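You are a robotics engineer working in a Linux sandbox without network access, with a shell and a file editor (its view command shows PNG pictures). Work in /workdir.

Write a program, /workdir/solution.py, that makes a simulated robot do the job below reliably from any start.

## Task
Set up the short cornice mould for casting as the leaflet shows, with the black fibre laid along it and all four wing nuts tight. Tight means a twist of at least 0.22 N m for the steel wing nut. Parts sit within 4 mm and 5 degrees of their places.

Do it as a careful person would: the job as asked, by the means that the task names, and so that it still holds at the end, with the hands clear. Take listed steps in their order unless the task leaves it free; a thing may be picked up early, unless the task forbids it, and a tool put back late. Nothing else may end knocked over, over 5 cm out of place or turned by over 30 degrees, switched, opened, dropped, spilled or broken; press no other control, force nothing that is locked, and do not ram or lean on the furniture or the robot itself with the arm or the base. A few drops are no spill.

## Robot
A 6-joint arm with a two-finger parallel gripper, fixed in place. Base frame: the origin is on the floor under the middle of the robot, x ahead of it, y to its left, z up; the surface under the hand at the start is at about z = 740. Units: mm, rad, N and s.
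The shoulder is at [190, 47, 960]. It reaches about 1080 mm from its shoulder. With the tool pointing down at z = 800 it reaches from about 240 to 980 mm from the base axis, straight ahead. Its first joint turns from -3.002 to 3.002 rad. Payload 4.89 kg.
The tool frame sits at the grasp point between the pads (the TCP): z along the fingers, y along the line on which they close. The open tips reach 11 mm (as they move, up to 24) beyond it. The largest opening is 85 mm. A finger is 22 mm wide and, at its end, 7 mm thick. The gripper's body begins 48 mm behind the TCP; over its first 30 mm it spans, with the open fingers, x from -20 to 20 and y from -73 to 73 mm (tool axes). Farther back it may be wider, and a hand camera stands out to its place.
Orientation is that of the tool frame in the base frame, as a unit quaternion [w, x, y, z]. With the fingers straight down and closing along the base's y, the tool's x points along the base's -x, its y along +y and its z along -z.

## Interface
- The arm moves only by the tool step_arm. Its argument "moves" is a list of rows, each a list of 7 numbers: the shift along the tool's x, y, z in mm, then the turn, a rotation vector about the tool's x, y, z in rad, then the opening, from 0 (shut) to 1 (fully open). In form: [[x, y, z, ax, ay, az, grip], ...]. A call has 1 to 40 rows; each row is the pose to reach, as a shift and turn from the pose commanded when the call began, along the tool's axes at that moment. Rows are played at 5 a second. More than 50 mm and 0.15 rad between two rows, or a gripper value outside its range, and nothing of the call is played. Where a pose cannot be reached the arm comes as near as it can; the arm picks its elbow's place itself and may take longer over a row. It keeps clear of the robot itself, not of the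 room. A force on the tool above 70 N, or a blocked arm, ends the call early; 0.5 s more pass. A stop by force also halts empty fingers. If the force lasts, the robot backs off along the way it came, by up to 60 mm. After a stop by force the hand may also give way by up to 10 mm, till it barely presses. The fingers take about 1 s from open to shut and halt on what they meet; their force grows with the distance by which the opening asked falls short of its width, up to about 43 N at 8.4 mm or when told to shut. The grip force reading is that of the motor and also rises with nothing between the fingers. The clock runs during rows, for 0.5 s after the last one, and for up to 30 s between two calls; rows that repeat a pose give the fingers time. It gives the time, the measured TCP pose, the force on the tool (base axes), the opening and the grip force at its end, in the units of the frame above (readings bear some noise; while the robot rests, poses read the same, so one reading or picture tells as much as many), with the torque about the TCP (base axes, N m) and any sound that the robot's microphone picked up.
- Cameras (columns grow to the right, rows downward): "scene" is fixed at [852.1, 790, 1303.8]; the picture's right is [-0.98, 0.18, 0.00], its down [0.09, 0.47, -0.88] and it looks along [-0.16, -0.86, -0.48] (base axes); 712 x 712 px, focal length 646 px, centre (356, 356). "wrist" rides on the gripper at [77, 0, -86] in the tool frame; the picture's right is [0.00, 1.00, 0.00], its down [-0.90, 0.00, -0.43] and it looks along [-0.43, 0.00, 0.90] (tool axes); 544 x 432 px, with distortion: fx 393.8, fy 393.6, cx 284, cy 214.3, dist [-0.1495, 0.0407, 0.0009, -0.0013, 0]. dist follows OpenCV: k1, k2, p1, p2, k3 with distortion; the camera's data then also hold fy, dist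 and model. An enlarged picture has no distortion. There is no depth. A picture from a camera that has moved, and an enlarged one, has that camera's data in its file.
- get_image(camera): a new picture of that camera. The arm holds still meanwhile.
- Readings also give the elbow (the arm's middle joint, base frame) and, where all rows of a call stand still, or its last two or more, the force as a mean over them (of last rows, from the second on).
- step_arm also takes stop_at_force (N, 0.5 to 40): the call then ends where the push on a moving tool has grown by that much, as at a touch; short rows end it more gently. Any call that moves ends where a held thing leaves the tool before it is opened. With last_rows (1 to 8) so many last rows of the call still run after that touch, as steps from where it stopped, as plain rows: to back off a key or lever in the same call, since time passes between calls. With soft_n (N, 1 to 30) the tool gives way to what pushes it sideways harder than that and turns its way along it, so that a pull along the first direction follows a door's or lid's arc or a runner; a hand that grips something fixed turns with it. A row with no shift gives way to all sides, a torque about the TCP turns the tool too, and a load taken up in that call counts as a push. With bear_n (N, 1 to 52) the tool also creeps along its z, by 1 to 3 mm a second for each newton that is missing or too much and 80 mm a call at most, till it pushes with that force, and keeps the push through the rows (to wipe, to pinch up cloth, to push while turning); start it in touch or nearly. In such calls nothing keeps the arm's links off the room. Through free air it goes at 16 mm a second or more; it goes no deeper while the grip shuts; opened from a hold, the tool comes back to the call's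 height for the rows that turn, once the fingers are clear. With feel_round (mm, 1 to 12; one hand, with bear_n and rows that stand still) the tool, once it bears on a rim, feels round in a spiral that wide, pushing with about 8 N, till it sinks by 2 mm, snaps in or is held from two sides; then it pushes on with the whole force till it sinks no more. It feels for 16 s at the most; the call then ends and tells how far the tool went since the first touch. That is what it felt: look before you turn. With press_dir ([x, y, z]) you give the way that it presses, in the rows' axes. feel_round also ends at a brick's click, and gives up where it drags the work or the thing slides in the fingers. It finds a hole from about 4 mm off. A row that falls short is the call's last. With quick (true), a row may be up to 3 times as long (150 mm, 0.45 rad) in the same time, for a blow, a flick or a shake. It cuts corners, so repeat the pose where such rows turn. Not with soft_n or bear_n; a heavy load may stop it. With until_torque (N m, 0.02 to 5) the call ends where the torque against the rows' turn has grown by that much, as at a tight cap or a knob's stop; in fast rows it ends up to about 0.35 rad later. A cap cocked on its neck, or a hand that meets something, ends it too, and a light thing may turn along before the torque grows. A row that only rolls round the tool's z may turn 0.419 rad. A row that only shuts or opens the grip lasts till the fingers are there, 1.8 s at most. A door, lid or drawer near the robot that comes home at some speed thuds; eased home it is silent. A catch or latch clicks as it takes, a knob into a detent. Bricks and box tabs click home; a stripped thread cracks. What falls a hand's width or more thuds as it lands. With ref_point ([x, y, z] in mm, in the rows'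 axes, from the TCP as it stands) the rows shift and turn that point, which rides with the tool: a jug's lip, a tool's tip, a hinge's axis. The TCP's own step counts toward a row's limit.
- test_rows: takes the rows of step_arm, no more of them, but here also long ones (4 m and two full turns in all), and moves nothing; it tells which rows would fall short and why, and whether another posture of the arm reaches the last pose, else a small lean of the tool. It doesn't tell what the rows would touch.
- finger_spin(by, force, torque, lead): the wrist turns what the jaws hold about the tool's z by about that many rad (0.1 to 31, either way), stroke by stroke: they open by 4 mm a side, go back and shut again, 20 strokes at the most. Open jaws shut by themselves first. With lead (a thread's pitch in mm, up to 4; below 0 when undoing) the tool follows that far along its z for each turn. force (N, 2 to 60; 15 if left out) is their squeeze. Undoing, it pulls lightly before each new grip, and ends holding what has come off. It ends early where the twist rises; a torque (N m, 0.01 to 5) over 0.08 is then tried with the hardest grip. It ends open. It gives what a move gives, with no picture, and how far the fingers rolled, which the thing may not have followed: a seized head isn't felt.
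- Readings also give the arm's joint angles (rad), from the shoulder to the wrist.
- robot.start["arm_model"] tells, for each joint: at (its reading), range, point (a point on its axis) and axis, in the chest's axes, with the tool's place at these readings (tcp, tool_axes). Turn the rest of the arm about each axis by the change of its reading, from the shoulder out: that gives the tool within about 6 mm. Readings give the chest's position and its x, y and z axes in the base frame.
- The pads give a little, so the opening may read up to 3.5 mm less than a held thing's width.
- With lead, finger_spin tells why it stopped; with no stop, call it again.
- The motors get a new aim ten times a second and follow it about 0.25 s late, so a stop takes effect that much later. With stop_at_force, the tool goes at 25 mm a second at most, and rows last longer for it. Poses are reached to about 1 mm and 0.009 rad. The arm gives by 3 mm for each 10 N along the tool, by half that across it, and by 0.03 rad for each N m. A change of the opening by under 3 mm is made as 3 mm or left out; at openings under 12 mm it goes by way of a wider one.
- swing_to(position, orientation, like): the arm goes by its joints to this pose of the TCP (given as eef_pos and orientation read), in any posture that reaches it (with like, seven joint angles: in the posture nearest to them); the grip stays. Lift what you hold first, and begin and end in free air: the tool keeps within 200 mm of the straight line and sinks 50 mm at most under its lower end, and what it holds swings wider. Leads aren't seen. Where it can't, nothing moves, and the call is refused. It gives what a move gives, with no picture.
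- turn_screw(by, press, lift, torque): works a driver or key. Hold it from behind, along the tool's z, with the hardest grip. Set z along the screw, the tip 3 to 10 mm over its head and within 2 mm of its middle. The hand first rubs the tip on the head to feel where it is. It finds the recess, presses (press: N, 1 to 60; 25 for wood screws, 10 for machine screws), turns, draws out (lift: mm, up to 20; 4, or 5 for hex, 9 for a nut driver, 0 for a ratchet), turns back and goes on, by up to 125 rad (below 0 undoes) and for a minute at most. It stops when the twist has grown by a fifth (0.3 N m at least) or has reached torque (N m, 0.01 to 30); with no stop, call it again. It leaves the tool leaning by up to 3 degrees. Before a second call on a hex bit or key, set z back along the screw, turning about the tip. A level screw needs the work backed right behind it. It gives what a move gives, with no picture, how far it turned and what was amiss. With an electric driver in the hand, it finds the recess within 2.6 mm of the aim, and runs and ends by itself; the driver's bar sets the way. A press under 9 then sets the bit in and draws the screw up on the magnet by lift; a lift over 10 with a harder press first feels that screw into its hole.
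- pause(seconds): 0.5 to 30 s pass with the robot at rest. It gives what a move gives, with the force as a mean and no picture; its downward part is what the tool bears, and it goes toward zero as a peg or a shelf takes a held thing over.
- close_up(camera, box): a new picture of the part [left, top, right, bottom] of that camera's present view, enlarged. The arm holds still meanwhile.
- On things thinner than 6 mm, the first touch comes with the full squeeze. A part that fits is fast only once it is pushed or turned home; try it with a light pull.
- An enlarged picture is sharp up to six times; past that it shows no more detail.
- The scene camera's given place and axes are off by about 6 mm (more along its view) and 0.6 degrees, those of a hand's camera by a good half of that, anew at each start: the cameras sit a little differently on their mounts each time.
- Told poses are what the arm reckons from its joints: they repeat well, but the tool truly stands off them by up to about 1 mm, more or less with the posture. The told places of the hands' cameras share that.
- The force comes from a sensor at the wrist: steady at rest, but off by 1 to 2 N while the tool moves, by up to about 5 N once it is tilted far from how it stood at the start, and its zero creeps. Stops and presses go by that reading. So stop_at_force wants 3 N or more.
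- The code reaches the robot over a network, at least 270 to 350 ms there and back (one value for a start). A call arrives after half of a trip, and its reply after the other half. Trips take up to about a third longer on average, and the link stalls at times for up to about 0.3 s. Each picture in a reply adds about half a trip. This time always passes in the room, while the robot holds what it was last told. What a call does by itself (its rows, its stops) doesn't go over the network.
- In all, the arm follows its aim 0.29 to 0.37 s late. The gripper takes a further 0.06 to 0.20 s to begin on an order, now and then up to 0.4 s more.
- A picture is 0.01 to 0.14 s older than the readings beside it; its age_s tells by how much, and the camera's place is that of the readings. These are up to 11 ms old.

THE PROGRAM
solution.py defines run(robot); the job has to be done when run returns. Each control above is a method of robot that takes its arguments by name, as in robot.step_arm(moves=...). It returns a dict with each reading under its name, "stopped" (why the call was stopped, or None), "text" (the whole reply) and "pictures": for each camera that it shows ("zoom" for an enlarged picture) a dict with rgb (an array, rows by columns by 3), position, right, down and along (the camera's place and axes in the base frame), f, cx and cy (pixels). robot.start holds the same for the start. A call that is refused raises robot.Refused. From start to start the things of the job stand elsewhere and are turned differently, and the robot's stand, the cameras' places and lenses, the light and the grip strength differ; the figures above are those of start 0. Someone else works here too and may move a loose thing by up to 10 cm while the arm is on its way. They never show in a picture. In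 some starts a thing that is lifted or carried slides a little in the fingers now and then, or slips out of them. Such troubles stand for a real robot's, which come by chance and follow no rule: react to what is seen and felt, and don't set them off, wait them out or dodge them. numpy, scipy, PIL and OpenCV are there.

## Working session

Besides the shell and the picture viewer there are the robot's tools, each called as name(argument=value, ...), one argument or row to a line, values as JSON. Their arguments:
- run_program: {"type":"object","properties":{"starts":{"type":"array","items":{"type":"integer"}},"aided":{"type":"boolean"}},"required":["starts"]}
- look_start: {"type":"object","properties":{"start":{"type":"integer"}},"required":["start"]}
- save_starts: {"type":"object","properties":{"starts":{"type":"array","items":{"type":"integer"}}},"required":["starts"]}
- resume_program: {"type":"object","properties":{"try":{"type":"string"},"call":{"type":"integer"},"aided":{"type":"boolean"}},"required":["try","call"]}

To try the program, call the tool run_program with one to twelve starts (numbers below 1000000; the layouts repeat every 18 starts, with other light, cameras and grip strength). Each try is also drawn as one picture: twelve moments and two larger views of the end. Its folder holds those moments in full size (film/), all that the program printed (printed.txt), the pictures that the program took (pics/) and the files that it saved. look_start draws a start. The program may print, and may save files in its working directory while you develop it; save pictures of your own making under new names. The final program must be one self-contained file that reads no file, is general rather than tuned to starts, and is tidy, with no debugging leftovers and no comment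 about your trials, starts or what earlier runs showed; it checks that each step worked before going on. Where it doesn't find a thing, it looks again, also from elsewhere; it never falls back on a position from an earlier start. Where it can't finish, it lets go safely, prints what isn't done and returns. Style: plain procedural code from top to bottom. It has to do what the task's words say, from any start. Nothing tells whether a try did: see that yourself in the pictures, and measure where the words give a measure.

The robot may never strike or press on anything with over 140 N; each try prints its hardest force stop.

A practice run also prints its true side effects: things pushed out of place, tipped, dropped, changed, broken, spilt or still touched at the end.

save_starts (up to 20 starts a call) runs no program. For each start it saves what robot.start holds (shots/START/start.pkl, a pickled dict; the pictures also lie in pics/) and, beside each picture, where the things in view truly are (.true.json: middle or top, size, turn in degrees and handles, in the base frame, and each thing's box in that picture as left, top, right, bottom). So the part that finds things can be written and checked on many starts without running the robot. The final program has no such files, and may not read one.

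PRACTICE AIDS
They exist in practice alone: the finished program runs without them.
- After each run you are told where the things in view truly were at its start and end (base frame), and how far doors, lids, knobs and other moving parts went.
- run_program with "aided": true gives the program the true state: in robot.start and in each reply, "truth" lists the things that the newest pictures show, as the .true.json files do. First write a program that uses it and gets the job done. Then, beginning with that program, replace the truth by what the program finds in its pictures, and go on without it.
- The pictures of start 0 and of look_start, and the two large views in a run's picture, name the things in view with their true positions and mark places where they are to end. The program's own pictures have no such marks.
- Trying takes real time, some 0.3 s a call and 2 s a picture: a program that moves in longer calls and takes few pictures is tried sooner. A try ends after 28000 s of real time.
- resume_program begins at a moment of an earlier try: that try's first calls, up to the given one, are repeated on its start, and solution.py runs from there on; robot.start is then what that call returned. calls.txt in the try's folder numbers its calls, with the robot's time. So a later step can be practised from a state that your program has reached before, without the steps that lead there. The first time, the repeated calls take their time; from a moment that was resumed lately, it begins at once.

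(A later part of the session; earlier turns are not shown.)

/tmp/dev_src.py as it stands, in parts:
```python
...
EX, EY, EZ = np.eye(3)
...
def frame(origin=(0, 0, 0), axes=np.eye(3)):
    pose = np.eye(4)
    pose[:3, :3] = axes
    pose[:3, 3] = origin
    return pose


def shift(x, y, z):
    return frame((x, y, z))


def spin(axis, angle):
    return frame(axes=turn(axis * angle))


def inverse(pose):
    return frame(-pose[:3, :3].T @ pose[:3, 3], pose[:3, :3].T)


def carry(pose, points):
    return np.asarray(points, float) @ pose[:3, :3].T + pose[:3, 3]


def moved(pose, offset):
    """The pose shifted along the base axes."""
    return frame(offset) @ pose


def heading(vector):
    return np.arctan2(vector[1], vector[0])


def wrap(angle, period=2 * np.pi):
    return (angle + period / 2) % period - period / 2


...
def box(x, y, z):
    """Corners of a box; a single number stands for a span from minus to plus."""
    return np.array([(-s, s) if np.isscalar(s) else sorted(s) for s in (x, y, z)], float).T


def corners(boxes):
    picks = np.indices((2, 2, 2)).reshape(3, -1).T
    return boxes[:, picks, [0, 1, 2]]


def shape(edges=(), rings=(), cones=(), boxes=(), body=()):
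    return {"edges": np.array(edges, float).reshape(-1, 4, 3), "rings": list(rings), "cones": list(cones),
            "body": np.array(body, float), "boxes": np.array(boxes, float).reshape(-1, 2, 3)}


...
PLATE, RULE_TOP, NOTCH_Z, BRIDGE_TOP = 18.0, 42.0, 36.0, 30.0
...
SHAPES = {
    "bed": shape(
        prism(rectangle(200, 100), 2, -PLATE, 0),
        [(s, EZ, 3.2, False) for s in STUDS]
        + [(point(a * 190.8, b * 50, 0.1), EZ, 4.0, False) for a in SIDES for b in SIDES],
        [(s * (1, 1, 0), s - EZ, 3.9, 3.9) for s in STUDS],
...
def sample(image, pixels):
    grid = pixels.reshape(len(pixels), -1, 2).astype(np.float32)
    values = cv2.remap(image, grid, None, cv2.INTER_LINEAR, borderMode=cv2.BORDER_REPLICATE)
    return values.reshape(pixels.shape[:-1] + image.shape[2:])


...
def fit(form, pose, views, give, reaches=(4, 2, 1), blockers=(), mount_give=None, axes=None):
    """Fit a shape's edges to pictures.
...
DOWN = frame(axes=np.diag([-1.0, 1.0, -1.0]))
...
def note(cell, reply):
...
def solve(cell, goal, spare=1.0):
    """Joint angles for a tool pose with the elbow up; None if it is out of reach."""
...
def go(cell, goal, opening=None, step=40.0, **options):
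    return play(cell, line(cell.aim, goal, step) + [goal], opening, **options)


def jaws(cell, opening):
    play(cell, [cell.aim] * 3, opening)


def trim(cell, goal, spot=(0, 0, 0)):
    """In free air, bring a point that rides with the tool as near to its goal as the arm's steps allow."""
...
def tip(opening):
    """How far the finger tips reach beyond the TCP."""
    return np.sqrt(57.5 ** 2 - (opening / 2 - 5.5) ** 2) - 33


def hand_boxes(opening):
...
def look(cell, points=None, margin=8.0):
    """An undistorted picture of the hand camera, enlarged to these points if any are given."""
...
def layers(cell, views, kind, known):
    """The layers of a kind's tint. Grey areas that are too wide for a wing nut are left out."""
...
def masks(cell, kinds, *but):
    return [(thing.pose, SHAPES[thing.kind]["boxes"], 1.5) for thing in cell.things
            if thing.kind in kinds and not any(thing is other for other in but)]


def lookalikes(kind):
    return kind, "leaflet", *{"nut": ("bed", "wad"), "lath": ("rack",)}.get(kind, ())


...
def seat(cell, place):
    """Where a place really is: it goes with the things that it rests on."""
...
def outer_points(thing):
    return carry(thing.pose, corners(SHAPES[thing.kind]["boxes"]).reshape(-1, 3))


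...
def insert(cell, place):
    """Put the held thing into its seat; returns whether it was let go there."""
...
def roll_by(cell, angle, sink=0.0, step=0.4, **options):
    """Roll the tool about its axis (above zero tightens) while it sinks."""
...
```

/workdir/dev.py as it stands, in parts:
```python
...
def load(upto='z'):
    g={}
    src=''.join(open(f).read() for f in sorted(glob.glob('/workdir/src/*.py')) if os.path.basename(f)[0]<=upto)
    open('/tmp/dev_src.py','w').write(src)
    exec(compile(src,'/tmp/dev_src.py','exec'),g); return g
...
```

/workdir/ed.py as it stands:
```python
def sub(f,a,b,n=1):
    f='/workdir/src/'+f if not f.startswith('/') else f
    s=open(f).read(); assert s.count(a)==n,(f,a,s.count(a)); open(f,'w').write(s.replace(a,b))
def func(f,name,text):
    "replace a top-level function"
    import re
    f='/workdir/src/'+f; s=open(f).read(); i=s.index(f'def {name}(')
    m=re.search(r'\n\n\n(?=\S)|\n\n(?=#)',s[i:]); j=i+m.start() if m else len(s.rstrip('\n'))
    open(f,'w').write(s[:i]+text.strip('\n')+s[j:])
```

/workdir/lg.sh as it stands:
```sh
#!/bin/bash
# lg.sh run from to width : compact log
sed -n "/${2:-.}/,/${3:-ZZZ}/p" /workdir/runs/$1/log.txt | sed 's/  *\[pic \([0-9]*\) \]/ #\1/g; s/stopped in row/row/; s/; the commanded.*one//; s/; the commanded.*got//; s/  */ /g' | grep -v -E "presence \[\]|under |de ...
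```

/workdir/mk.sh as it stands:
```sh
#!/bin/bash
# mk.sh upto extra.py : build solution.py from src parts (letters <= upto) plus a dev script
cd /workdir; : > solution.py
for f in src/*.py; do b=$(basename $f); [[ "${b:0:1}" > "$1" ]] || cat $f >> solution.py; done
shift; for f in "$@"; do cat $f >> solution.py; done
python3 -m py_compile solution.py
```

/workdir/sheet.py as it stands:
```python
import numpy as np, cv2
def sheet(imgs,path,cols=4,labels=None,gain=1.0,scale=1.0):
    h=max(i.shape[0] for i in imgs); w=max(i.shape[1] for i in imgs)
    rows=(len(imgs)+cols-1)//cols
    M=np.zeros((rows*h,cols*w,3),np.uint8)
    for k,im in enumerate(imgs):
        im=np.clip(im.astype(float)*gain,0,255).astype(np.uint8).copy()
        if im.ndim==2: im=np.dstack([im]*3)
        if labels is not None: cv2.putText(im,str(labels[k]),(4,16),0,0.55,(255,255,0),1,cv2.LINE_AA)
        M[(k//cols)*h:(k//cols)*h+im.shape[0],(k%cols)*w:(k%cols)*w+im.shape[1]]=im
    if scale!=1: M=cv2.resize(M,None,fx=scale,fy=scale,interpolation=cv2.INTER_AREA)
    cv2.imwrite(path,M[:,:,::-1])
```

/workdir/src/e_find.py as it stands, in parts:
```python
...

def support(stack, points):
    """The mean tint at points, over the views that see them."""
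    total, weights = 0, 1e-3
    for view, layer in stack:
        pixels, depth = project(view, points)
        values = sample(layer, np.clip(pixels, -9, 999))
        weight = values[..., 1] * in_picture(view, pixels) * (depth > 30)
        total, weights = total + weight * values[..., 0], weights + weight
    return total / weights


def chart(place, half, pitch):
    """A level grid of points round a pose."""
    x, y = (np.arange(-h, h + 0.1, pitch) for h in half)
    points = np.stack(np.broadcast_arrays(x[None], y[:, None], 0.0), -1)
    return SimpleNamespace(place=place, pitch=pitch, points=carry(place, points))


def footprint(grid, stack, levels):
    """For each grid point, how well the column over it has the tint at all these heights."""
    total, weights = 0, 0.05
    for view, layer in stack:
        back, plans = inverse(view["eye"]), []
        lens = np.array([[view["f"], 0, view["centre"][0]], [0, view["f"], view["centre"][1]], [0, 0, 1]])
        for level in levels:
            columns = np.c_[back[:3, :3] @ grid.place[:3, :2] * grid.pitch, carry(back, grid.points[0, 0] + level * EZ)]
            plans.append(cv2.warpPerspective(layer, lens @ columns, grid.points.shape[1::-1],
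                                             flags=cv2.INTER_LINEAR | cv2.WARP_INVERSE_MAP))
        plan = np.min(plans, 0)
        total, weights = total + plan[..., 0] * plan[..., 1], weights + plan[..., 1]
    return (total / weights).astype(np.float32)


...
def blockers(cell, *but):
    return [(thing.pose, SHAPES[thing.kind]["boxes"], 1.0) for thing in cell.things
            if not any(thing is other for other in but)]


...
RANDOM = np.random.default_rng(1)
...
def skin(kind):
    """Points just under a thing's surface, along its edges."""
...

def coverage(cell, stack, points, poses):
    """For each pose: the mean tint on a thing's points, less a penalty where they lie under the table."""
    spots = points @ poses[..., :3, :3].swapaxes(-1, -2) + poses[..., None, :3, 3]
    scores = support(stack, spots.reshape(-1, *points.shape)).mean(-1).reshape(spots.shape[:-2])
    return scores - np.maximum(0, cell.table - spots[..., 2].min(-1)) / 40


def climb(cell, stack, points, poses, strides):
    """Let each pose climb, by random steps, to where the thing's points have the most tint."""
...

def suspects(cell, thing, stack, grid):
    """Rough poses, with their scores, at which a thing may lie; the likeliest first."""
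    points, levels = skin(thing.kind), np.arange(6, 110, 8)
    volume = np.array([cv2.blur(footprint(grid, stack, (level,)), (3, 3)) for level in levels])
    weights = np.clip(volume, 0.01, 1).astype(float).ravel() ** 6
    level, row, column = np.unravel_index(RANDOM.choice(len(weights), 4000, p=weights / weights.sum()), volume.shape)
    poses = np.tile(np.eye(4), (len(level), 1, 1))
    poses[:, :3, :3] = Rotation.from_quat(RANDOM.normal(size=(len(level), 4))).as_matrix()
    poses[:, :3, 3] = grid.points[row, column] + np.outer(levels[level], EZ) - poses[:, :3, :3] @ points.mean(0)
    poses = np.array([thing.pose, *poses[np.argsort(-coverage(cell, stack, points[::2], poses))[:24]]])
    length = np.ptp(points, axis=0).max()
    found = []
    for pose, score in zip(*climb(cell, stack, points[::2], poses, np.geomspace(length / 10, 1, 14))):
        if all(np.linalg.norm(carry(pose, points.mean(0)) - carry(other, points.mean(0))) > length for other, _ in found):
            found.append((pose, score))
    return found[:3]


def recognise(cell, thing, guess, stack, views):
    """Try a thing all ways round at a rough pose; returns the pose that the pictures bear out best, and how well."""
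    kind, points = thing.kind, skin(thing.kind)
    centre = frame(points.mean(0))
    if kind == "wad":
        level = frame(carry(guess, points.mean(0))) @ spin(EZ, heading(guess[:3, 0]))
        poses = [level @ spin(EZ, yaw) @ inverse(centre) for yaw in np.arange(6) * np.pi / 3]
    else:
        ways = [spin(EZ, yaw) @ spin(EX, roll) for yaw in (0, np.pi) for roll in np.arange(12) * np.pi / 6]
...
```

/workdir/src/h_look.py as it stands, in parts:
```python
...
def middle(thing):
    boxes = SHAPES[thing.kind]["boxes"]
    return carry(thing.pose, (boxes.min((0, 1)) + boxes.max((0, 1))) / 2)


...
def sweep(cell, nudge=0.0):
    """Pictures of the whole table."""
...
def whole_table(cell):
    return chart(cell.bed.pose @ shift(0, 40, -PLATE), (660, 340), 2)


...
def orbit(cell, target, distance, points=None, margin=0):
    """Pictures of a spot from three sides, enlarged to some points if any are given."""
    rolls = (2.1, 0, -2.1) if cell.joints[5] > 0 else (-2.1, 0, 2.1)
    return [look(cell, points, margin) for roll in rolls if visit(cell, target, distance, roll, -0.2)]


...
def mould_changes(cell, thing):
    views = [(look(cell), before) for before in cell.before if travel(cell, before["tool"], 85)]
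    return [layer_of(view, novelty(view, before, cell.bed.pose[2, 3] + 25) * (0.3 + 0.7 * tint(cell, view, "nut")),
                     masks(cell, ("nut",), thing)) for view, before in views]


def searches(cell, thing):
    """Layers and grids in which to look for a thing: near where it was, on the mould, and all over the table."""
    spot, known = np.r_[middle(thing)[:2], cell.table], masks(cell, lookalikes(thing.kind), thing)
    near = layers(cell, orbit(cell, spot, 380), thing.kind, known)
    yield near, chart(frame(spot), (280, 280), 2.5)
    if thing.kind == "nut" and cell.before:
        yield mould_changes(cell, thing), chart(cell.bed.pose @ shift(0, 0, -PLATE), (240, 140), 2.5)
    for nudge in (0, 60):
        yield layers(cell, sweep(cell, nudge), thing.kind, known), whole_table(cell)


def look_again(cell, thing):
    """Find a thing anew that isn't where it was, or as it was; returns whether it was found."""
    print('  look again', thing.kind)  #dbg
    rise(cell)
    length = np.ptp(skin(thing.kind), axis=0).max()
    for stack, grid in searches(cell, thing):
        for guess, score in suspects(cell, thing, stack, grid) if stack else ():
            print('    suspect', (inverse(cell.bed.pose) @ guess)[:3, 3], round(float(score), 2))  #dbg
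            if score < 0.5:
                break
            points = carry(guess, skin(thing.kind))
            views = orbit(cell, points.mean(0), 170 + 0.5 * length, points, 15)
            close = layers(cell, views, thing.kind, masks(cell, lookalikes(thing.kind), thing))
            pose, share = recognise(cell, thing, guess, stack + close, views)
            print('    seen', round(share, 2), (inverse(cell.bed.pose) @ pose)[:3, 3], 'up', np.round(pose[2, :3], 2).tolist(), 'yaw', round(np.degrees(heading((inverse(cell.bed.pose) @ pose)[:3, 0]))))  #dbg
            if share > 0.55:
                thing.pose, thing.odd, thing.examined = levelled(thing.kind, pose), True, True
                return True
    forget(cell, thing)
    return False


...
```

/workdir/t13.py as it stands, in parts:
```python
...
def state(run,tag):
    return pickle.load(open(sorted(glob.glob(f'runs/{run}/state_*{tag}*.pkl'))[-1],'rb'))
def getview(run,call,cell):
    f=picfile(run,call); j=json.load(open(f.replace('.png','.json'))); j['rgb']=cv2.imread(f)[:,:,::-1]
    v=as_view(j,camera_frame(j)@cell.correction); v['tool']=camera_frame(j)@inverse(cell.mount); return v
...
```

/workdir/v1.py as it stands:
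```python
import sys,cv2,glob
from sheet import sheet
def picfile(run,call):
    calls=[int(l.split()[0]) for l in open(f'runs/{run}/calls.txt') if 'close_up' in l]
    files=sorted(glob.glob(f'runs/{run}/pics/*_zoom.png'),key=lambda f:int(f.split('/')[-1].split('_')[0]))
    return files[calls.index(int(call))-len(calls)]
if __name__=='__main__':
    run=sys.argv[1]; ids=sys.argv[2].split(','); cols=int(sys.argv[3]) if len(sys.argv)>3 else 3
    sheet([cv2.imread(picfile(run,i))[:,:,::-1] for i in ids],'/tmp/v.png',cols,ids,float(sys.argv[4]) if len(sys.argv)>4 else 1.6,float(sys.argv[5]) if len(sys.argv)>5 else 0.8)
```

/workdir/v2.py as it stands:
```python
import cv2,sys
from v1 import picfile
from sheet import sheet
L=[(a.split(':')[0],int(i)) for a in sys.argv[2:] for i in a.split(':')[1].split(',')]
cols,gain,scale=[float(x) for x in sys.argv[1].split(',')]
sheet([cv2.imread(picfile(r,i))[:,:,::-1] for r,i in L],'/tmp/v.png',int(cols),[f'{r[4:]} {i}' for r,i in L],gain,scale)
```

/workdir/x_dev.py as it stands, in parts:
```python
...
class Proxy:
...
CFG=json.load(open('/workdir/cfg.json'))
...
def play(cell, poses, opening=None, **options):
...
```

```bash
cd /workdir && for r in 015 016 017 018 019 020; do echo "--- $r $(grep -c . runs/${r}_start0/printed.txt) $(grep -o 'jaws(cell,17)\|range(14)\|slow=k' runs/${r}_start0/solution.py | head -1)"; done; tail -n +1 runs/019_start0/printed.txt | cut -c1-170 | head -24; tail -n 22 runs/020_start0/printed.txt | cut -c1-170;  python3 v1.py 031_start70 348,382,406 3 1.4 0.7
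```

```text
--- 015 26 
--- 016 30 slow=k
--- 017 45 range(14)
--- 018 17 jaws(cell,17)
--- 019 45 jaws(cell,17)
--- 020 32 range(14)
down [ 1.21  0.36 27.6 ] yaw 1057.7 tilt [2.46 5.09] F [-0.21 -0.24  0.1 ] M [ 0.06 -0.02  0.01] w 17.1 
turn0 [-0.03  0.22 27.4 ] yaw 477.5 tilt [3.91 2.18] F [-2.15  1.09 -0.4 ] M [0.01 0.07 0.04] w 17.1 
down [ 1.02 -0.11 27.7 ] yaw 1056.3 tilt [0. 0.] F [-0.71 -0.14  0.2 ] M [ 0.03 -0.05  0.01] w 17.1 
turn1 [ 0.52 -0.01 27.6 ] yaw 477.5 tilt [-2.09  1.91] F [-2.15  0.55 -0.7 ] M [0.04 0.09 0.03] w 17.1 
down [ 0.75  0.01 27.5 ] yaw 1059.2 tilt [5.66 1.98] F [0.08 0.19 0.1 ] M [-0.02 -0.    0.01] w 17.1 
turn2 [ 0.41  0.25 27.6 ] yaw 475.7 tilt [ 4.09 -1.82] F [-1.83  1.07 -0.2 ] M [0.   0.09 0.04] w 17.1 
down [ 1.19  0.04 28.  ] yaw 1059.2 tilt [2.46 5.09] F [-0.31  0.56  0.2 ] M [-0.05  0.02  0.01] w 17.1 
turn3 [ 0.38  0.16 27.5 ] yaw 475.7 tilt [0. 0.] F [-2.39  0.76 -0.1 ] M [0.04 0.06 0.04] w 17.1 
down [ 1.07  0.52 27.5 ] yaw 1060.5 tilt [ 4.44 -0.57] F [0.22 0.02 0.3 ] M [0.02 0.05 0.02] w 17.1 
turn4 [ 0.77  0.32 27.4 ] yaw 477.5 tilt [3.82 4.18] F [-2.24  0.59 -0.6 ] M [0.04 0.06 0.04] w 17.1 
down [ 0.9   0.38 27.8 ] yaw 1060.5 tilt [3.12 3.21] F [-0.09  0.04 -0.1 ] M [-0.01 -0.02  0.02] w 17.1 
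turn5 [ 0.45  0.34 27.9 ] yaw 477.5 tilt [1.91 2.09] F [-2.33  1.17 -0.7 ] M [0.04 0.01 0.03] w 17.1 
down [ 1.23  0.13 27.9 ] yaw 1057.7 tilt [5.67 1.97] F [-0.11  0.26  0.3 ] M [-0.04 -0.    0.01] w 17.1 
turn6 [ 0.86  0.28 27.5 ] yaw 477.5 tilt [4.   0.18] F [-2.18  1.54 -0.5 ] M [0.02 0.01 0.03] w 17.5 
down [ 0.84  0.51 27.4 ] yaw 1059.2 tilt [7.55 2.64] F [0.02 0.32 0.1 ] M [-0.04  0.02  0.01] w 17.1 
turn7 [-0.24 -0.02 27.6 ] yaw 747.2 tilt [-0.36  1.97] F [ 0.17  0.69 -0.1 ] M [-0.01  0.04  0.02] w 14.7 stopped in row 13: the torque grew by the amount asked; the comm
   >> joints allow a turn about the tool's z of: [1.571, -4.363] | stopped in row 13: the torque grew by the amount asked; the commanded pose is now the measured one
tight [-0.31 -0.21 27.6 ] yaw 711.2 tilt [0. 0.] F [-0.04 -0.09 -0.1 ] M [-0.01  0.01  0.09] w 15.7 
      [0.09 0.09 0.09] 0
tight [-0.28 -0.12 27.6 ] yaw 683.4 tilt [0. 0.] F [ 0.24  0.33 -0.2 ] M [-0.06  0.03  0.2 ] w 16.4 
      [0.2  0.18 0.16] 0
tight [-0.31 -0.21 27.6 ] yaw 650.2 tilt [0. 0.] F [ 0.24 -0.21  0.1 ] M [ 0.08 -0.02  0.3 ] w 17.1 
      [0.3  0.25 0.22] 0
tight [-0.41 -0.17 27.6 ] yaw 604.5 tilt [1.99 0.22] F [ 0.5 -0.1 -0.2] M [0.02 0.07 0.  ] w 18.5 stopped in row 2: the held thing left the tool; the commanded pose is 
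tight [ 0.05  0.94 29.4 ] yaw 1124.3 tilt [-2.59  1.14] F [ 3.65 -1.92  0.9 ] M [ 0.16 -0.16  0.49] w 3.5 
      [0.49 0.38 0.29] 0
tight [ 0.05  0.94 29.4 ] yaw 1093.1 tilt [ 2.57 -1.19] F [ 2.82 -0.5  -0.2 ] M [ 0.03 -0.12  0.5 ] w 3.5 
      [0.5  0.43 0.35] 0
tight [ 0.14  0.9  29.4 ] yaw 1060.5 tilt [-2.55  1.23] F [ 3.49 -2.29  0.7 ] M [ 0.07 -0.14  0.59] w 3.5 
      [0.59 0.42 0.31] 0
tight [ 0.14  0.9  29.4 ] yaw 1026.4 tilt [0. 0.] F [ 3.63 -1.16  1.  ] M [-0.32  0.06  0.61] w 3.5 
      [0.61 0.49 0.36] 0
tight [ 0.23  0.86 29.4 ] yaw 991.1 tilt [-2.5   1.31] F [ 3.24 -0.78  0.  ] M [ 0.12 -0.16  0.63] w 3.8 
      [0.63 0.52 0.4 ] 0
tight [ 0.14  0.9  29.3 ] yaw 958.3 tilt [ 2.48 -1.36] F [ 3.26 -1.01  0.5 ] M [-0.26  0.05  0.65] w 3.8 
      [0.65 0.52 0.37] 0
tight [ 0.23  0.86 29.3 ] yaw 922.7 tilt [ 2.46 -1.4 ] F [ 3.2  -1.95  0.9 ] M [ 0.16 -0.22  0.74] w 3.8 
      [0.74 0.58 0.4 ] 0
tight [ 0.23  0.86 29.3 ] yaw 889.9 tilt [0. 0.] F [ 3.43 -0.86  0.3 ] M [-0.02 -0.07  0.68] w 3.8 
      [0.68 0.54 0.41] 0
tight [ 0.29  0.73 29.3 ] yaw 852.7 tilt [-2.41  1.48] F [ 3.61 -1.47  0.8 ] M [-0.23  0.02  0.78] w 3.8 
      [0.78 0.57 0.42] 0
tight [ 0.19  0.77 29.3 ] yaw 818.3 tilt [ 0.43 -1.95] F [ 3.07 -2.01  0.5 ] M [-0.09 -0.03  0.74] w 3.8 
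      [0.74 0.55 0.43] 0
-0.4927981071945473
  nut [-0.44  0.45 -5.93] 0.7929824561403509 yaw 69.53699068105183
```

```bash
cd /workdir && grep -h SOUND runs/031*/log.txt | head; ls runs/031_start55/*.pkl; cat > x21.py <<'E'

_run2=run
def run(robot):
    cell,places,n=pickle.load(open(CFG['state'],'rb')); cell.robot=Proxy(robot,n); note(cell,robot.start); cell.aim=cell.tool
    np.set_printoptions(precision=2)
    place=places[2]; thing=place.thing; home=seat(cell,place)[:3,3]
    def yawnow():
        play(cell,[cell.aim]*3,48); go(cell,frame(np.r_[home[:2],home[2]+70],cell.aim[:3,:3]),step=12)
        view=look(cell,outer_points(thing),10)
        fits=[fit(SHAPES["nut"],thing.pose@spin(EZ,y),[view],(0.5,0.5,1,0,0,0.3),(3,2,1,0.6)) for y in np.arange(8)*np.pi/8]
        pose,share,_=max(fits,key=lambda o:o[1]); d=wrap(heading(pose[:3,0])-heading(thing.pose[:3,0]),np.pi)
        thing.pose=frame(home)@spin(EZ,heading(pose[:3,0])); print(' nut turned',round(-d,2),round(share,2))
    def put(w,z,aside=0):
        tool=moved(thing.pose@DOWN,(z+tip(max(w,3)))*EZ); j=solve(cell,tool,0)[5]; roll=-1.5+(j+1.5)%np.pi
        roll_by(cell,roll-cell.joints[5]); jaws(cell,max(w,24) if w<17 else w)
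        goal=frame(tool[:3,3],cell.aim[:3,:3])@shift(aside,0,0)
        trim(cell,moved(goal,20*EZ)); go(cell,moved(cell.aim,-20*EZ),step=8); trim(cell,goal); return cell.moment.copy(),cell.force.copy()
    def rot(a):
        c=frame(home); play(cell,[c@spin(EZ,-a)@inverse(c)@cell.aim]*2)
    def tw(m,f): return (cell.moment-m+np.cross((cell.tool[:3,3]-home)/1000,cell.force-f))[2]
    def loosen():
        m,f=put(19,4); roll_by(cell,-0.6,0,0.2); roll_by(cell,-0.9,0,0.1); print(' loosen',round(tw(m,f),2),cell.width,cell.stopped); roll_by(cell,0.4); yawnow()
    def steps(m,f,n=24,limit=0.6):
        out=[]
        for k in range(n):
            rot(0.07); t=tw(m,f); out.append(f'{t:.2f}/{cell.width:.1f}/{np.linalg.norm(cell.force-f):.0f}'+('S' if cell.stopped else ''))
            if t>limit: break
        print('  ',*out)
    yawnow()
    for name in CFG['methods']:
        loosen(); print(name)
        if name=='fork': m,f=put(19,4); roll_by(cell,0.55,0,0.2); steps(m,f)
        if name=='fork24': m,f=put(24,5); roll_by(cell,0.7,0,0.2); steps(m,f)
        if name=='boss': m,f=put(14,3); roll_by(cell,0.3,0,0.2); jaws(cell,0); steps(m,f)
        if name=='single': m,f=put(3,10.5,9); jaws(cell,0); steps(m,f)
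        if name=='thick': m,f=put(3,10.3); jaws(cell,0); steps(m,f,limit=0.55)
        yawnow()
E
echo '{"state":"/workdir/runs/031_start55/state_0204_far_right_wing_nut.pkl","methods":["fork","boss","single","fork24","thick"]}' > cfg.json; ./mk.sh z x_dev.py x21.py
```

```text
    SOUND 111 heard: thud
runs/031_start55/state_0046_far_side_rule.pkl
runs/031_start55/state_0064_near_side_rule.pkl
runs/031_start55/state_0082_far_left_wing_nut.pkl
runs/031_start55/state_0204_far_right_wing_nut.pkl
runs/031_start55/state_0317_near_left_wing_nut.pkl
```

resume_program(
  try="031_start55",
  call=204,
)

```text
start 55: the program ran to its end; ended at 728 s after 196 calls; force stops 0; side effects: none; picture: runs/032_start55/film.png
truly, at the start (base frame, mm): green side rule middle [284.0, 514.0, 767.0], turned 131.0 degrees; red end stop middle [142.0, 709.0, 764.0], turned -40.0 degrees; pine lath middle [654.0, 405.0, 750.0], turned 35.0 degrees; blue bridge middle [360.0, 863.0, 755.0], turned -45.0 degrees; green side rule middle [329.0, 598.0, 767.0], turned -44.0 degrees; red end stop middle [465.0, 822.0, 764.0], turned -120.0 degrees; pine lath middle [629.0, 466.0, 750.0], turned -134.0 degrees; blue bridge middle [308.0, 859.0, 755.0], turned -44.0 degrees; fibre wad middle [79.0, 896.0, 749.0], turned 43.0 degrees; fibre wad middle [276.0, 926.0, 749.0], turned 153.0 degrees; fibre wad middle [168.0, 842.0, 749.0], turned 163.0 degrees; brass pin middle [909.0, 589.0, 763.0], turned -111.0 degrees; brass pin middle [689.0, 167.0, 763.0], turned 45.0 degrees; brass pin middle [662.0, 214.0, 763.0], turned 64.0 degrees; brass pin middle [750.0, 408.0, 763.0], turned 172.0 degrees; steel wing nut middle [674.0, 297.0, 748.0], turned -134.0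 degrees
truly, at the end (base frame, mm): green side rule middle [541.0, 682.0, 785.0], turned -45.0 degrees; red end stop middle [142.0, 709.0, 764.0], turned -40.0 degrees; pine lath middle [654.0, 405.0, 750.0], turned 35.0 degrees; blue bridge middle [360.0, 863.0, 755.0], turned -45.0 degrees; green side rule middle [435.0, 576.0, 785.0], turned 135.0 degrees; red end stop middle [465.0, 822.0, 764.0], turned -120.0 degrees; pine lath middle [629.0, 466.0, 750.0], turned -134.0 degrees; blue bridge middle [308.0, 859.0, 755.0], turned -44.0 degrees; fibre wad middle [79.0, 896.0, 749.0], turned 43.0 degrees; fibre wad middle [276.0, 926.0, 749.0], turned 153.0 degrees; fibre wad middle [168.0, 842.0, 749.0], turned 163.0 degrees; brass pin middle [689.0, 167.0, 763.0], turned 45.0 degrees; brass pin middle [662.0, 214.0, 763.0], turned 64.0 degrees; brass pin middle [750.0, 408.0, 763.0], turned 172.0 degrees; steel wing nut middle [464.0, 758.0, 809.0], turned 56.0 degrees; steel wing nut middle [724.0, 210.0, 748.0], turned 176.0 degrees
      [pic 207 ] nut turned -0.0 0.86
 loosen -0.03 19.5 None
      [pic 218 ] nut turned -0.88 0.82
fork
    STOPPED 242 stopped in row 2: the held thing left the tool; the commanded pose is now the measured one
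   0.01/19.2/2 0.03/19.5/1 0.03/20.1/1 0.03/20.1/0 0.03/20.1/1 0.04/20.1/1 0.03/19.5/1 0.03/20.1/1 0.03/20.1/1 0.08/20.1/1 -0.01/18.9/0 0.05/19.5/1 -0.01/21.1/1 0.12/20.1/0 0.52/20.5/1 0.53/21.7/1S 0.59/20.8/2 0.68/20.8/1
      [pic 247 ] nut turned 1.11 0.9
 loosen -0.05 19.5 None
      [pic 258 ] nut turned -0.88 0.83
boss
   0.03/14.3/1 0.04/13.9/1 0.02/13.9/1 0.02/13.9/1 0.02/13.9/1 0.03/13.9/1 0.09/13.9/1 0.13/13.9/1 0.20/13.9/1 0.26/14.3/1 0.35/14.3/1 0.47/14.3/1 0.49/14.9/1 0.51/14.9/1 0.59/15.2/1 0.67/15.2/2
      [pic 284 ] nut turned 0.91 0.87
 loosen -0.04 19.5 None
      [pic 296 ] nut turned -0.88 0.82
single
   0.02/3.7/1 0.03/3.7/1 0.01/3.7/1 0.02/3.7/1 0.06/3.7/1 0.14/3.7/2 0.19/4.0/3 0.25/4.0/4 0.29/4.7/6 0.27/5.3/6 0.32/5.6/8 0.34/5.9/9 0.35/6.5/10 0.40/6.8/13 0.41/7.1/14 0.43/7.8/16 0.44/8.1/16 0.49/8.4/19 0.53/8.4/22 0.53/8.7/24 0.52/8.1/25 0.55/7.8/29 0.56/7.8/30 0.52/6.8/32
      [pic 330 ] nut turned 0.75 0.97
 loosen -0.05 19.5 None
      [pic 341 ] nut turned -0.88 0.8
fork24
    STOPPED 360 stopped in row 2: the held thing left the tool; the commanded pose is now the measured one
   0.03/24.5/2 0.03/24.5/0 0.02/24.5/1 0.04/24.5/2 0.04/24.5/2 0.03/24.5/3 0.06/24.8/4 0.12/25.1/4 0.03/23.9/3 0.14/25.1/4 0.05/24.5/3 -0.00/32.9/1 0.06/24.8/2S 0.59/25.7/1 0.68/25.7/2
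      [pic 365 ] nut turned 0.96 0.98
 loosen -0.04 19.5 None
      [pic 376 ] nut turned -0.87 0.83
thick
   0.04/3.1/1 0.03/3.1/1 0.03/3.1/0 0.03/3.1/1 0.05/3.7/1 0.12/3.7/0 0.18/3.7/2 0.26/3.7/0 0.34/3.7/1 0.43/4.3/0 0.46/5.3/0 0.47/5.9/1 0.51/6.8/1 0.56/7.8/1
      [pic 400 ] nut turned 0.78 0.88
```

```bash
cd /workdir; ./lg.sh 031_start67 "== far_side" ZZZ 150 | grep -v -E "in hand nut (1.0|0.9)|recognise" | head -64
```

```text
== far_side_rule call 46 t=66 cpu=23
 pick rule cost 1.8 at [ -14.4 -224.3 -17.7] open 50 lean 0.0 G [ 0. 0. 42.7] [ 0. 0. -1.]
 grooves [0.0, 0.0]
 refit rule 0.96 [ 0.2 0.4 -0.1] [-0.1 -0.2 1.7]
 down True [ 0.3 0.1 -0.1] [0. 0.3 0.1]
 shut 30.0 22.5 [0. 0.3 0.3]
 #55 in hand rule 0.98 [0.5 0.1 0.1] [-2.2 -0.5 -3.3] w 30.0
 #57 in hand rule 0.87 [0.8 0. 0.2] [0.2 1.2 0.3] w 30.0
 #59 in hand rule 0.9 [-0.3 -0. -0.2] [ 1. -5.7 0.2] w 30.0
 aligned [-0.3 -0.4 54.9] [-3.6 -1.4 3.4]
 lower -1.5 [-0. -0.1 8. ] [-0.4 -0.1 -2. ] [ 0.1 0. -0.1] True
 lower 0 [-0.1 -0.2 8. ] [ 0. 0.1 -2.3] [0.1 0.1 0. ] True
 #65 #67 inspect far side rule 0.75 [-2.8 -0.6 0.3] [ 0.2 -0. -0.1]
 grooves [1.0, 0.12]
== near_side_rule call 67 t=125 cpu=24
 pick rule cost 1.8 at [ 0.8 -140.9 -17.4] open 50 lean 0.0 G [ 0. 0. 42.7] [ 0. 0. -1.]
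 grooves [0.0, 0.0]
 refit rule 0.95 [ 0.7 0.2 -0.1] [0. 0.1 0.5]
 down True [0. 0.1 0.4] [0.3 0.3 0.2]
 shut 30.0 23.2 [0.3 0.3 0.3]
 #75 in hand rule 0.92 [1.1 0. 0.7] [ -1.4 -23.2 -2.4] w 30.0
 #77 in hand rule 0.98 [-2.1 0.1 -0.8] [-1.5 13.2 3.8] w 30.0
 #79 in hand rule 1.0 [-0.5 -0. -0.2] [ 0.1 5.7 -0.3] w 30.0
 aligned [ 0.4 0.2 55.9] [1.9 3.7 1.1]
 lower -1.5 [0.5 1. 0.1] [-0.2 0.7 -2.3] [-0.1 -0.1 0. ] True
 #86 #88 inspect near side rule 0.93 [-0.9 1.2 0. ] [-0.1 0.1 0. ]
 grooves [1.0, 0.25]
== far_left_wing_nut call 88 t=164 cpu=24
 #90 #92 #94 #96 #98 #100 pick nut cost 1.7 at [ 314.2 -141.7 -10.3] open 61 lean 0.0 G [ 0. 16.3 15.1] [-0. -1. -0.]
 #103 refit nut 0.96 [0.6 0.2 0.4] [ 0.2 -23. 0.1]
 down True [0.3 1.1 0.3] [-0.4 0.5 -0.8]
 shut 40.8 22.0 [-0.2 0.5 -0.4]
 STOPPED 109 row 4: the held thing left the tool
 LOST nut 0.0 [ 315. -140.2 73.7]
 look again nut
 #113 #115 #117 suspect [162.1 47.4 73.9] 0.78
 seen 0.39 [168.2 53. 62.1] up [-0.88, -0.18, 0.44] yaw 86
 suspect [605.2 -34.5 69.2] 0.71
 seen 0.06 [639.3 -57.9 50.3] up [-0.7, -0.66, 0.29] yaw 23
 suspect [ 273.4 -173.2 5.2] 0.68
 seen 0.24 [ 279.1 -165.6 5.7] up [-0.95, -0.22, -0.22] yaw 121
 #137 #139 #141 #143 #145 #147 suspect [ 257.2 -100. 37.8] 0.36
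 #149 #151 #153 #155 #157 #159 #161 #163 #165 #167 suspect [-364.2 52.7 7.7] 0.93
 seen 0.49 [-351.4 56.6 -2.2] up [0.98, 0.08, 0.18] yaw -67
 suspect [-648.6 233.1 43.8] 0.88
 seen 0.69 [-661.8 225.5 46.3] up [0.24, -0.52, 0.82] yaw -49
 fetch nut False
 pick nut cost 1.7 at [ 369.4 -201.5 -10.7] open 61 lean 0.0 G [-0. 16.3 15.1] [ 0. -1. -0.]
 #182 refit nut 0.95 [ 0.4 0.3 -0.2] [ 0.1 -5.4 0. ]
 down True [ 0.2 -0.1 -0.2] [-0.4 0.3 0.2]
 shut 40.8 23.1 [-0.5 0.3 0.3]
 lower 0.3 [-0.7 -0.8 -0.5] [1.3 1.3 3.3] [-0.5 0.4 -0.1] False
 pick nut cost 1.9 at [ 0.7 -74.5 42. ] open 53 lean 0.0 G [ 0. 0. 29.5] [ 0. 0. -1.]
 #199 refit nut 0.96 [0.4 1.7 0.4] [-0.1 -0. 5.6]
 down True [-0.1 0.4 0. ] [-0.3 0.7 0.2]
 shut 40.8 23.2 [-0.4 0.7 0.4]
 nut over [0.7 0.3 6.1] j6 -2.793
 lower -4 [0.7 0.5 6.1] [-0.1 0.3 0.4] [-0.1 -0. 0. ] True
 pressed 6.146973834503569 [-0.2 -0.2 2.2]
 turned [ 0.9 -0.2 5.6] [ 0.2 -2.1 5.2] [-0.1 -0. -0. ]
 pull 5.7402093368380065 [ 0.3 -0.3 1.2]
 pull 6.640209336837984 [ 0.3 0.1 -0.2]
 pull 7.540209336837961 [ 0.5 0. -0.4]
 not caught None
```

```bash
cd /workdir && ./lg.sh 031_start69 "== far_left_wing" ZZZ 140 | grep -v -E "in hand nut (1.0|0.9)|recognise" | head -50
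```

```text
== far_left_wing_nut call 85 t=160 cpu=23
 #87 #89 #91 #93 #95 #97 pick nut cost 1.7 at [477.8 5.5 -10.5] open 61 lean 0.0 G [ 0. 16.3 15.1] [-0. -1. -0.]
 #100 refit nut 0.93 [0.1 0.2 0.5] [ 0.1 -9. -0.1]
 down True [-0.4 1.6 -0.7] [ 0. -0.4 -0.4]
 shut 40.8 20.6 [-0.3 -0.5 -0.1]
 STOPPED 111 row 8: the held thing left the tool
 SOUND 111 heard: thud
 LOST nut 0.0 [388. 54.5 133.1]
 look again nut
 #114 #116 #118 suspect [751. 108.4 24.8] 0.86
 seen 0.39 [762.4 86.8 14.7] up [-0.55, -0.79, -0.27] yaw -21
 suspect [ 332. -146.9 46.9] 0.83
 seen 0.46 [ 343.4 -143.2 54.5] up [-0.78, -0.48, 0.4] yaw -133
 suspect [675.8 121.5 70.7] 0.81
 seen 0.36 [686.3 105.8 51.8] up [0.63, 0.56, 0.53] yaw 171
 #138 #140 #142 #144 #146 #148 suspect [-68.3 -54.7 26.6] 0.27
 #150 #152 #154 #156 #158 #160 #162 #164 #166 #168 suspect [-175.1 -0.6 90.6] 0.92
 seen 0.53 [-167.9 6.1 80.8] up [0.6, -0.35, 0.72] yaw -74
 suspect [-167.4 90.8 64.1] 0.91
 seen 0.49 [-171.1 92.4 64.2] up [0.71, 0.41, 0.57] yaw 58
 suspect [-521.7 310.3 67.4] 0.85
 seen 0.4 [-537. 319.5 59.5] up [0.62, 0.78, 0.09] yaw 13
 #188 #190 #192 #194 #196 #198 #200 #202 #204 #206 suspect [-334.5 140.5 7.3] 0.96
 seen 0.71 [-343.2 131.4 1.2] up [0.97, -0.25, -0.01] yaw -63
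 fetch nut True
 pick nut cost 15.8 at [-343.2 131.4 1.2] open 42.15858999047354 lean 0.0 G [10.6 -2.5 8.8] [-1. -0.1 0.2]
 #215 refit nut 0.6 [0.1 0.5 0.8] [-133.6 34. 1.9]
 down True [ 0.7 -0.1 -0.3] [-1.1 -0.3 0.5]
 shut 18.0 20.6 [-1.2 -0.3 0.5]
 #220 in hand nut 0.62 [-4.3 -2.6 2.7] [ 55.8 388.7 429.7] w 18.0
 SLID nut 220 0.62 [ 3.8 2.4 -3.6] [ 55.8 388.7 429.7]
 in hand nut 0.6 [ 2.3 -2.4 -1.9] [ 8.5 15. -109. ] w 18.0
 SLID nut 220 0.6 [-1.1 2.3 2.9] [ 8.5 15. -109. ]
 #223 in hand nut 0.59 [10.5 -9.9 3.4] [ 11.7 306.4 212.3] w 18.0
 SLID nut 223 0.59 [ 5.8 5.2 12.6] [ 11.7 306.4 212.3]
 look again nut
 #228 #230 #232 suspect [-509.4 -33.1 80.4] 0.96
 seen 0.46 [-542.9 -49.6 66. ] up [0.29, -0.87, 0.41] yaw 21
 suspect [-583.4 -5. 32.2] 0.95
 seen 0.45 [-583.3 -33.6 29.5] up [0.61, 0.49, 0.62] yaw 60
 suspect [-526.6 16.2 65.6] 0.95
 seen 0.51 [-522.3 10.5 66.7] up [0.64, 0.67, 0.37] yaw -20
 #252 #254 #256 #258 #260 #262 suspect [-231.4 31.8 91. ] 0.86
 seen 0.57 [-222.7 28.2 96.1] up [0.8, -0.33, -0.5] yaw 25
 fetch nut True
 pick nut cost 11.7 at [-222.7 28.2 96.1] open 37.26106255992361 lean 0.0 G [ 6.2 -1. 3.4] [-0.8 0.3 0.5]
 #271 refit nut 0.51 [-0.4 -0.9 -0. ] [ 45.7 -19.3 -29. ]
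 down True [-0.6 -0.5 0.4] [-0.5 -0.9 -0.4]
 shut 0.0 17.3 [-0.4 -0.8 -0.5]
 retire None
```

```bash
cd /workdir && python3 v2.py 4,1.3,0.6 031_start67:65,113,115,117 031_start69:114,116,118,152
```

```text
(no output)
```

View /tmp/v.png

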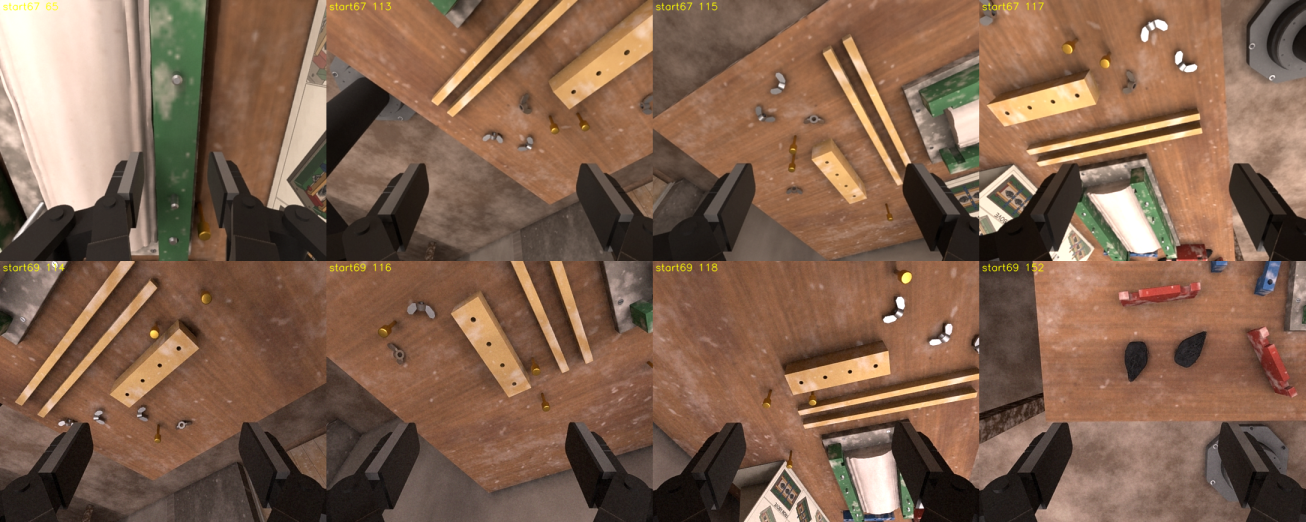

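```bash
cd /workdir && cat > t23.py <<'E'
from t13 import *
CASES=[('031_start67','far_left_wing',(113,115,117),(315,-140)),('031_start69','far_left_wing',(114,116,118),(388,54)),('031_start55','near_left_wing',(330,332,334),(470,-136))]
def case(k):
    run,tag,calls,spot=CASES[k]
    cell,places,n=state(run,tag); views=[getview(run,c,cell) for c in calls]
    for v in views: v['blockers']=[(v['tool'],hand_boxes(85)[5:],1.5)]
    near={0:(314,-141),1:(478,5),2:(470,-136)}[k]
    thing=min([t for t in cell.things if t.kind=='nut'],key=lambda t:np.linalg.norm((inverse(cell.bed.pose)@t.pose)[:2,3]-near))
    return cell,thing,views,carry(cell.bed.pose,(*spot,-18))
if __name__=='__main__':
    ims=[]
    for k in range(2):
        cell,thing,views,spot=case(k)
        for v,l in layers(cell,views,'nut',masks(cell,lookalikes('nut'),thing)):
            ims.append(np.clip(np.dstack([l[...,0]*255,l[...,0]*255,l[...,0]*255+(1-l[...,1])*120])*0.8+v['rgb']*0.2,0,255).astype(np.uint8))
    sheet(ims,'/tmp/v.png',3,scale=0.8)
E
python3 t23.py
```

```text
(no output)
```

View /tmp/v.png

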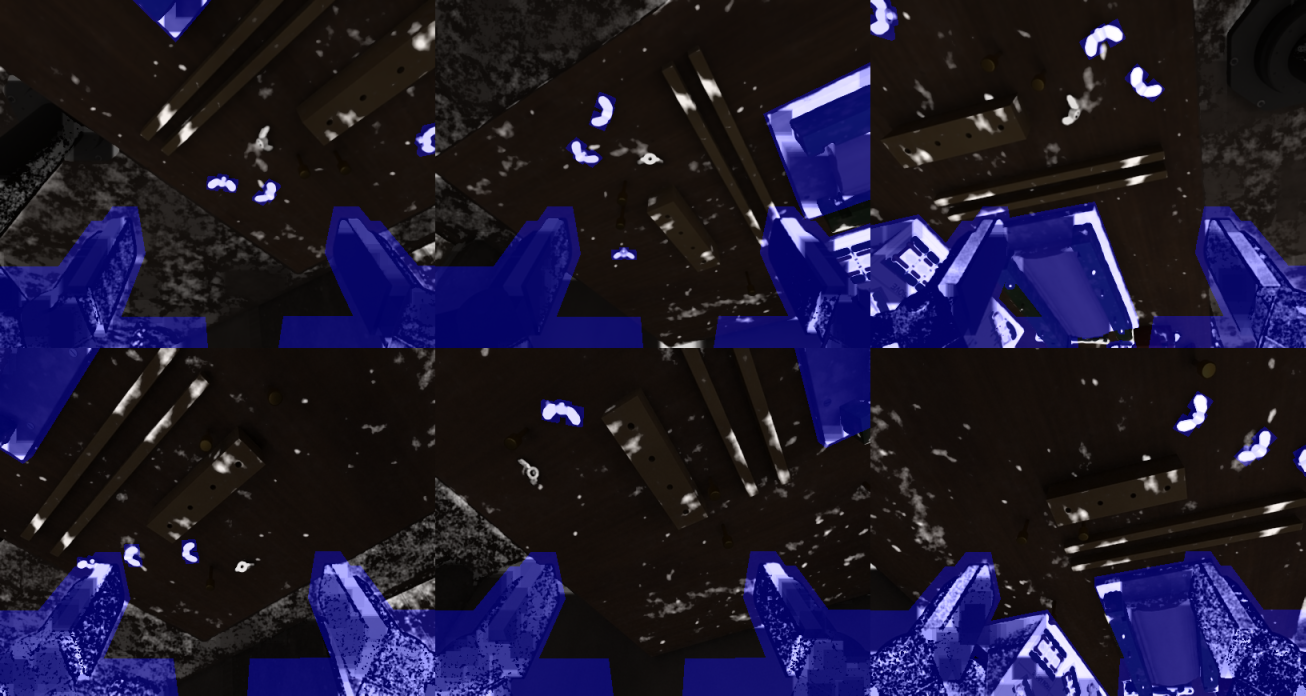

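```bash
cd /workdir && cat > /tmp/e.py <<'E'
import sys; sys.path.insert(0,'/workdir')
from ed import *
sub('e_find.py','''def support(stack, points):
    """The mean tint at points, over the views that see them."""
    total, weights = 0, 1e-3
''','''def support(stack, points):
    """The mean tint at points, over the views that see them; few views count for less."""
    total, weights = 0, 0.35
''')
func('e_find.py','coverage','''
def relief(cell, thing):
    """A map of the heights on which a thing could have come to lie: the table, and all that stands on it."""
    heights = np.full((400, 600), -300, np.float32)
    tops = [(carry(cell.bed.pose, corners(TABLE_TOP[None]))[0], cell.table)] + [
        (points, points[:, 2].max()) for pose, boxes, _ in blockers(cell, thing) for points in carry(pose, corners(boxes))]
    for points, top in sorted(tops, key=lambda pair: pair[1]):
        cv2.fillConvexPoly(heights, cv2.convexHull(map_spots(cell, points).astype(np.int32)), float(top))
    return cv2.dilate(heights, np.ones((5, 5) if thing.kind in ("nut", "pin") else (11, 11)))


TABLE_TOP = box(650, (-270, 450), 0)


def map_spots(cell, points):
    return carry(inverse(cell.bed.pose), points)[..., :2] / 2.5 + (300, 160)


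def coverage(cell, stack, points, poses):
    """For each pose: the mean tint on a thing's points, less a penalty where it lies under the table or floats."""
    spots = (points @ poses[..., :3, :3].swapaxes(-1, -2) + poses[..., None, :3, 3]).reshape(-1, *points.shape)
    floating = (spots[..., 2] - sample(cell.relief, map_spots(cell, spots))).min(-1) - 3
    sunk = cell.table - spots[..., 2].min(-1)
    return (support(stack, spots).mean(-1) - np.clip(np.maximum(floating, sunk) / 30, 0, 1)).reshape(poses.shape[:-2])
''')
func('e_find.py','suspects','''
def suspects(cell, thing, stack, grid):
    """Rough poses, with their scores, at which a thing may lie; the likeliest first."""
    points, levels = skin(thing.kind), np.arange(5, 110, 8)
    size = np.sort(np.ptp(points, axis=0))
    ceiling = sample(cell.relief, map_spots(cell, grid.points)) - cell.table + size[1]
    volume = np.array([cv2.blur(footprint(grid, stack, (level,), 0.5), (3, 3)) * (level < ceiling) for level in levels])
    weights = np.clip(volume, 0.01, 1).astype(float).ravel() ** 5
    level, row, column = np.unravel_index(RANDOM.choice(len(weights), 9000, p=weights / weights.sum()), volume.shape)
    poses = np.tile(np.eye(4), (len(level), 1, 1))
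    poses[:, :3, :3] = Rotation.from_quat(RANDOM.normal(size=(len(level), 4))).as_matrix()
    poses[:, :3, 3] = grid.points[row, column] + np.outer(levels[level], EZ) - poses[:, :3, :3] @ points.mean(0)
    poses = poses[np.argsort(-coverage(cell, stack, points[::2], poses))]
    poses = np.array([thing.pose, *poses[spaced(poses, points.mean(0), size[2], 8)[:48]]])
    poses, scores = climb(cell, stack, points[::2], poses, np.geomspace(size[2] / 10, 1, 14))
    return [(poses[k], scores[k]) for k in spaced(poses, points.mean(0), size[2], 1)[:4]]


def spaced(poses, centre, distance, most):
    """The numbers of those poses that have fewer than so many earlier ones within a distance."""
    spots, kept = poses[:1000, :3, :3] @ centre + poses[:1000, :3, 3], []
    for number, spot in enumerate(spots):
        if np.sum(np.linalg.norm(spots[kept] - spot, axis=1) < distance) < most:
            kept.append(number)
    return kept
''')
sub('e_find.py','''def footprint(grid, stack, levels):''','''def footprint(grid, stack, levels, doubt=0.05):''')
sub('e_find.py','total, weights = 0, 0.05','total, weights = 0, doubt')
func('h_look.py','searches','''
def searches(cell, thing):
    """Layers and grids in which to look for a thing: near where it was, on the mould, and all over the table."""
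    spot, alike = np.r_[middle(thing)[:2], cell.table], masks(cell, lookalikes(thing.kind), thing)
    known = masks(cell, SHAPES, thing) if thing.kind == "nut" else alike
    yield layers(cell, orbit(cell, spot, 380), thing.kind, known), chart(frame(spot), (280, 280), 2.5)
    if thing.kind == "nut" and cell.before:
        yield mould_changes(cell, thing), chart(cell.bed.pose @ shift(0, 0, -PLATE), (240, 140), 2.5)
    for nudge, left_out in ((0, known), (60, alike)):
        yield layers(cell, sweep(cell, nudge), thing.kind, left_out), whole_table(cell)
''')
sub('h_look.py','''    length = np.ptp(skin(thing.kind), axis=0).max()
''','''    length, cell.relief = np.ptp(skin(thing.kind), axis=0).max(), relief(cell, thing)
''')
E
python3 /tmp/e.py; cat >> t23.py <<'E'
    for k in range(3):
        cell,thing,views,spot=case(k); cell.relief=relief(cell,thing)
        stack=layers(cell,views,'nut',masks(cell,SHAPES,thing)); t0=time.time()
        for rep in range(2):
            S=suspects(cell,thing,stack,chart(frame(spot),(280,280),2.5))
            print(k,f'{time.time()-t0:.1f}s',[(np.round((inverse(cell.bed.pose)@p)[:3,3]).tolist(),np.round(p[2,:3],1).tolist(),round(float(s),2)) for p,s in S])
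        p,sh=recognise(cell,thing,S[0][0],stack,views); print((inverse(cell.bed.pose)@p)[:3,3],p[2,:3],sh)
E
python3 t23.py
```

```text
0 0.2s [([363.0, -122.0, -15.0], [-0.5, 0.0, 0.9], 0.59), ([314.0, -142.0, -10.0], [0.0, 1.0, 0.0], 0.0)]
0 0.3s [([359.0, -122.0, -8.0], [-0.0, -0.9, -0.5], 0.59), ([314.0, -142.0, -10.0], [0.0, 1.0, 0.0], 0.0)]
    recognise nut [(1.15, 0.87), (1.15, 0.87), (0.85, 0.58), (0.86, 0.59), (0.85, 0.58), (0.87, 0.63), (0.81, 0.55), (0.84, 0.68)]
[ 359.64 -122.29   -6.85] [ 0.02  0.87 -0.49] 0.8682634730538922
1 0.2s [([524.0, -45.0, -1.0], [0.3, 0.7, -0.6], 0.6), ([642.0, -73.0, -2.0], [-0.7, -0.7, 0.0], 0.43), ([381.0, 322.0, -7.0], [-0.7, -0.7, 0.1], 0.36), ([418.0, 390.0, -4.0], [0.6, 0.8, -0.2], 0.34)]
1 0.5s [([535.0, -39.0, -7.0], [0.7, -0.7, 0.1], 0.59), ([644.0, -55.0, -5.0], [-0.7, 0.7, 0.2], 0.43), ([367.0, 318.0, -5.0], [-0.7, 0.7, 0.1], 0.38), ([401.0, 400.0, -12.0], [-0.5, 0.8, 0.3], 0.37)]
    recognise nut [(0.95, 0.81), (0.94, 0.74), (0.91, 0.69), (0.94, 0.74), (0.83, 0.66), (0.81, 0.69), (0.79, 0.62), (0.95, 0.73)]
[527.61 -43.1   -5.18] [ 0.3   0.58 -0.76] 0.8106796116504854
2 0.2s [([471.0, -135.0, -3.0], [-0.0, -0.6, -0.8], 0.74)]
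2 0.3s [([471.0, -136.0, -4.0], [-0.1, -0.7, -0.7], 0.74)]
    recognise nut [(1.22, 0.88), (1.21, 0.88), (1.21, 0.87), (0.87, 0.68), (0.84, 0.58), (0.76, 0.57), (0.78, 0.6), (0.75, 0.52)]
[ 471.6  -139.12   -7.27] [ 0.    0.86 -0.51] 0.8825622775800712
```

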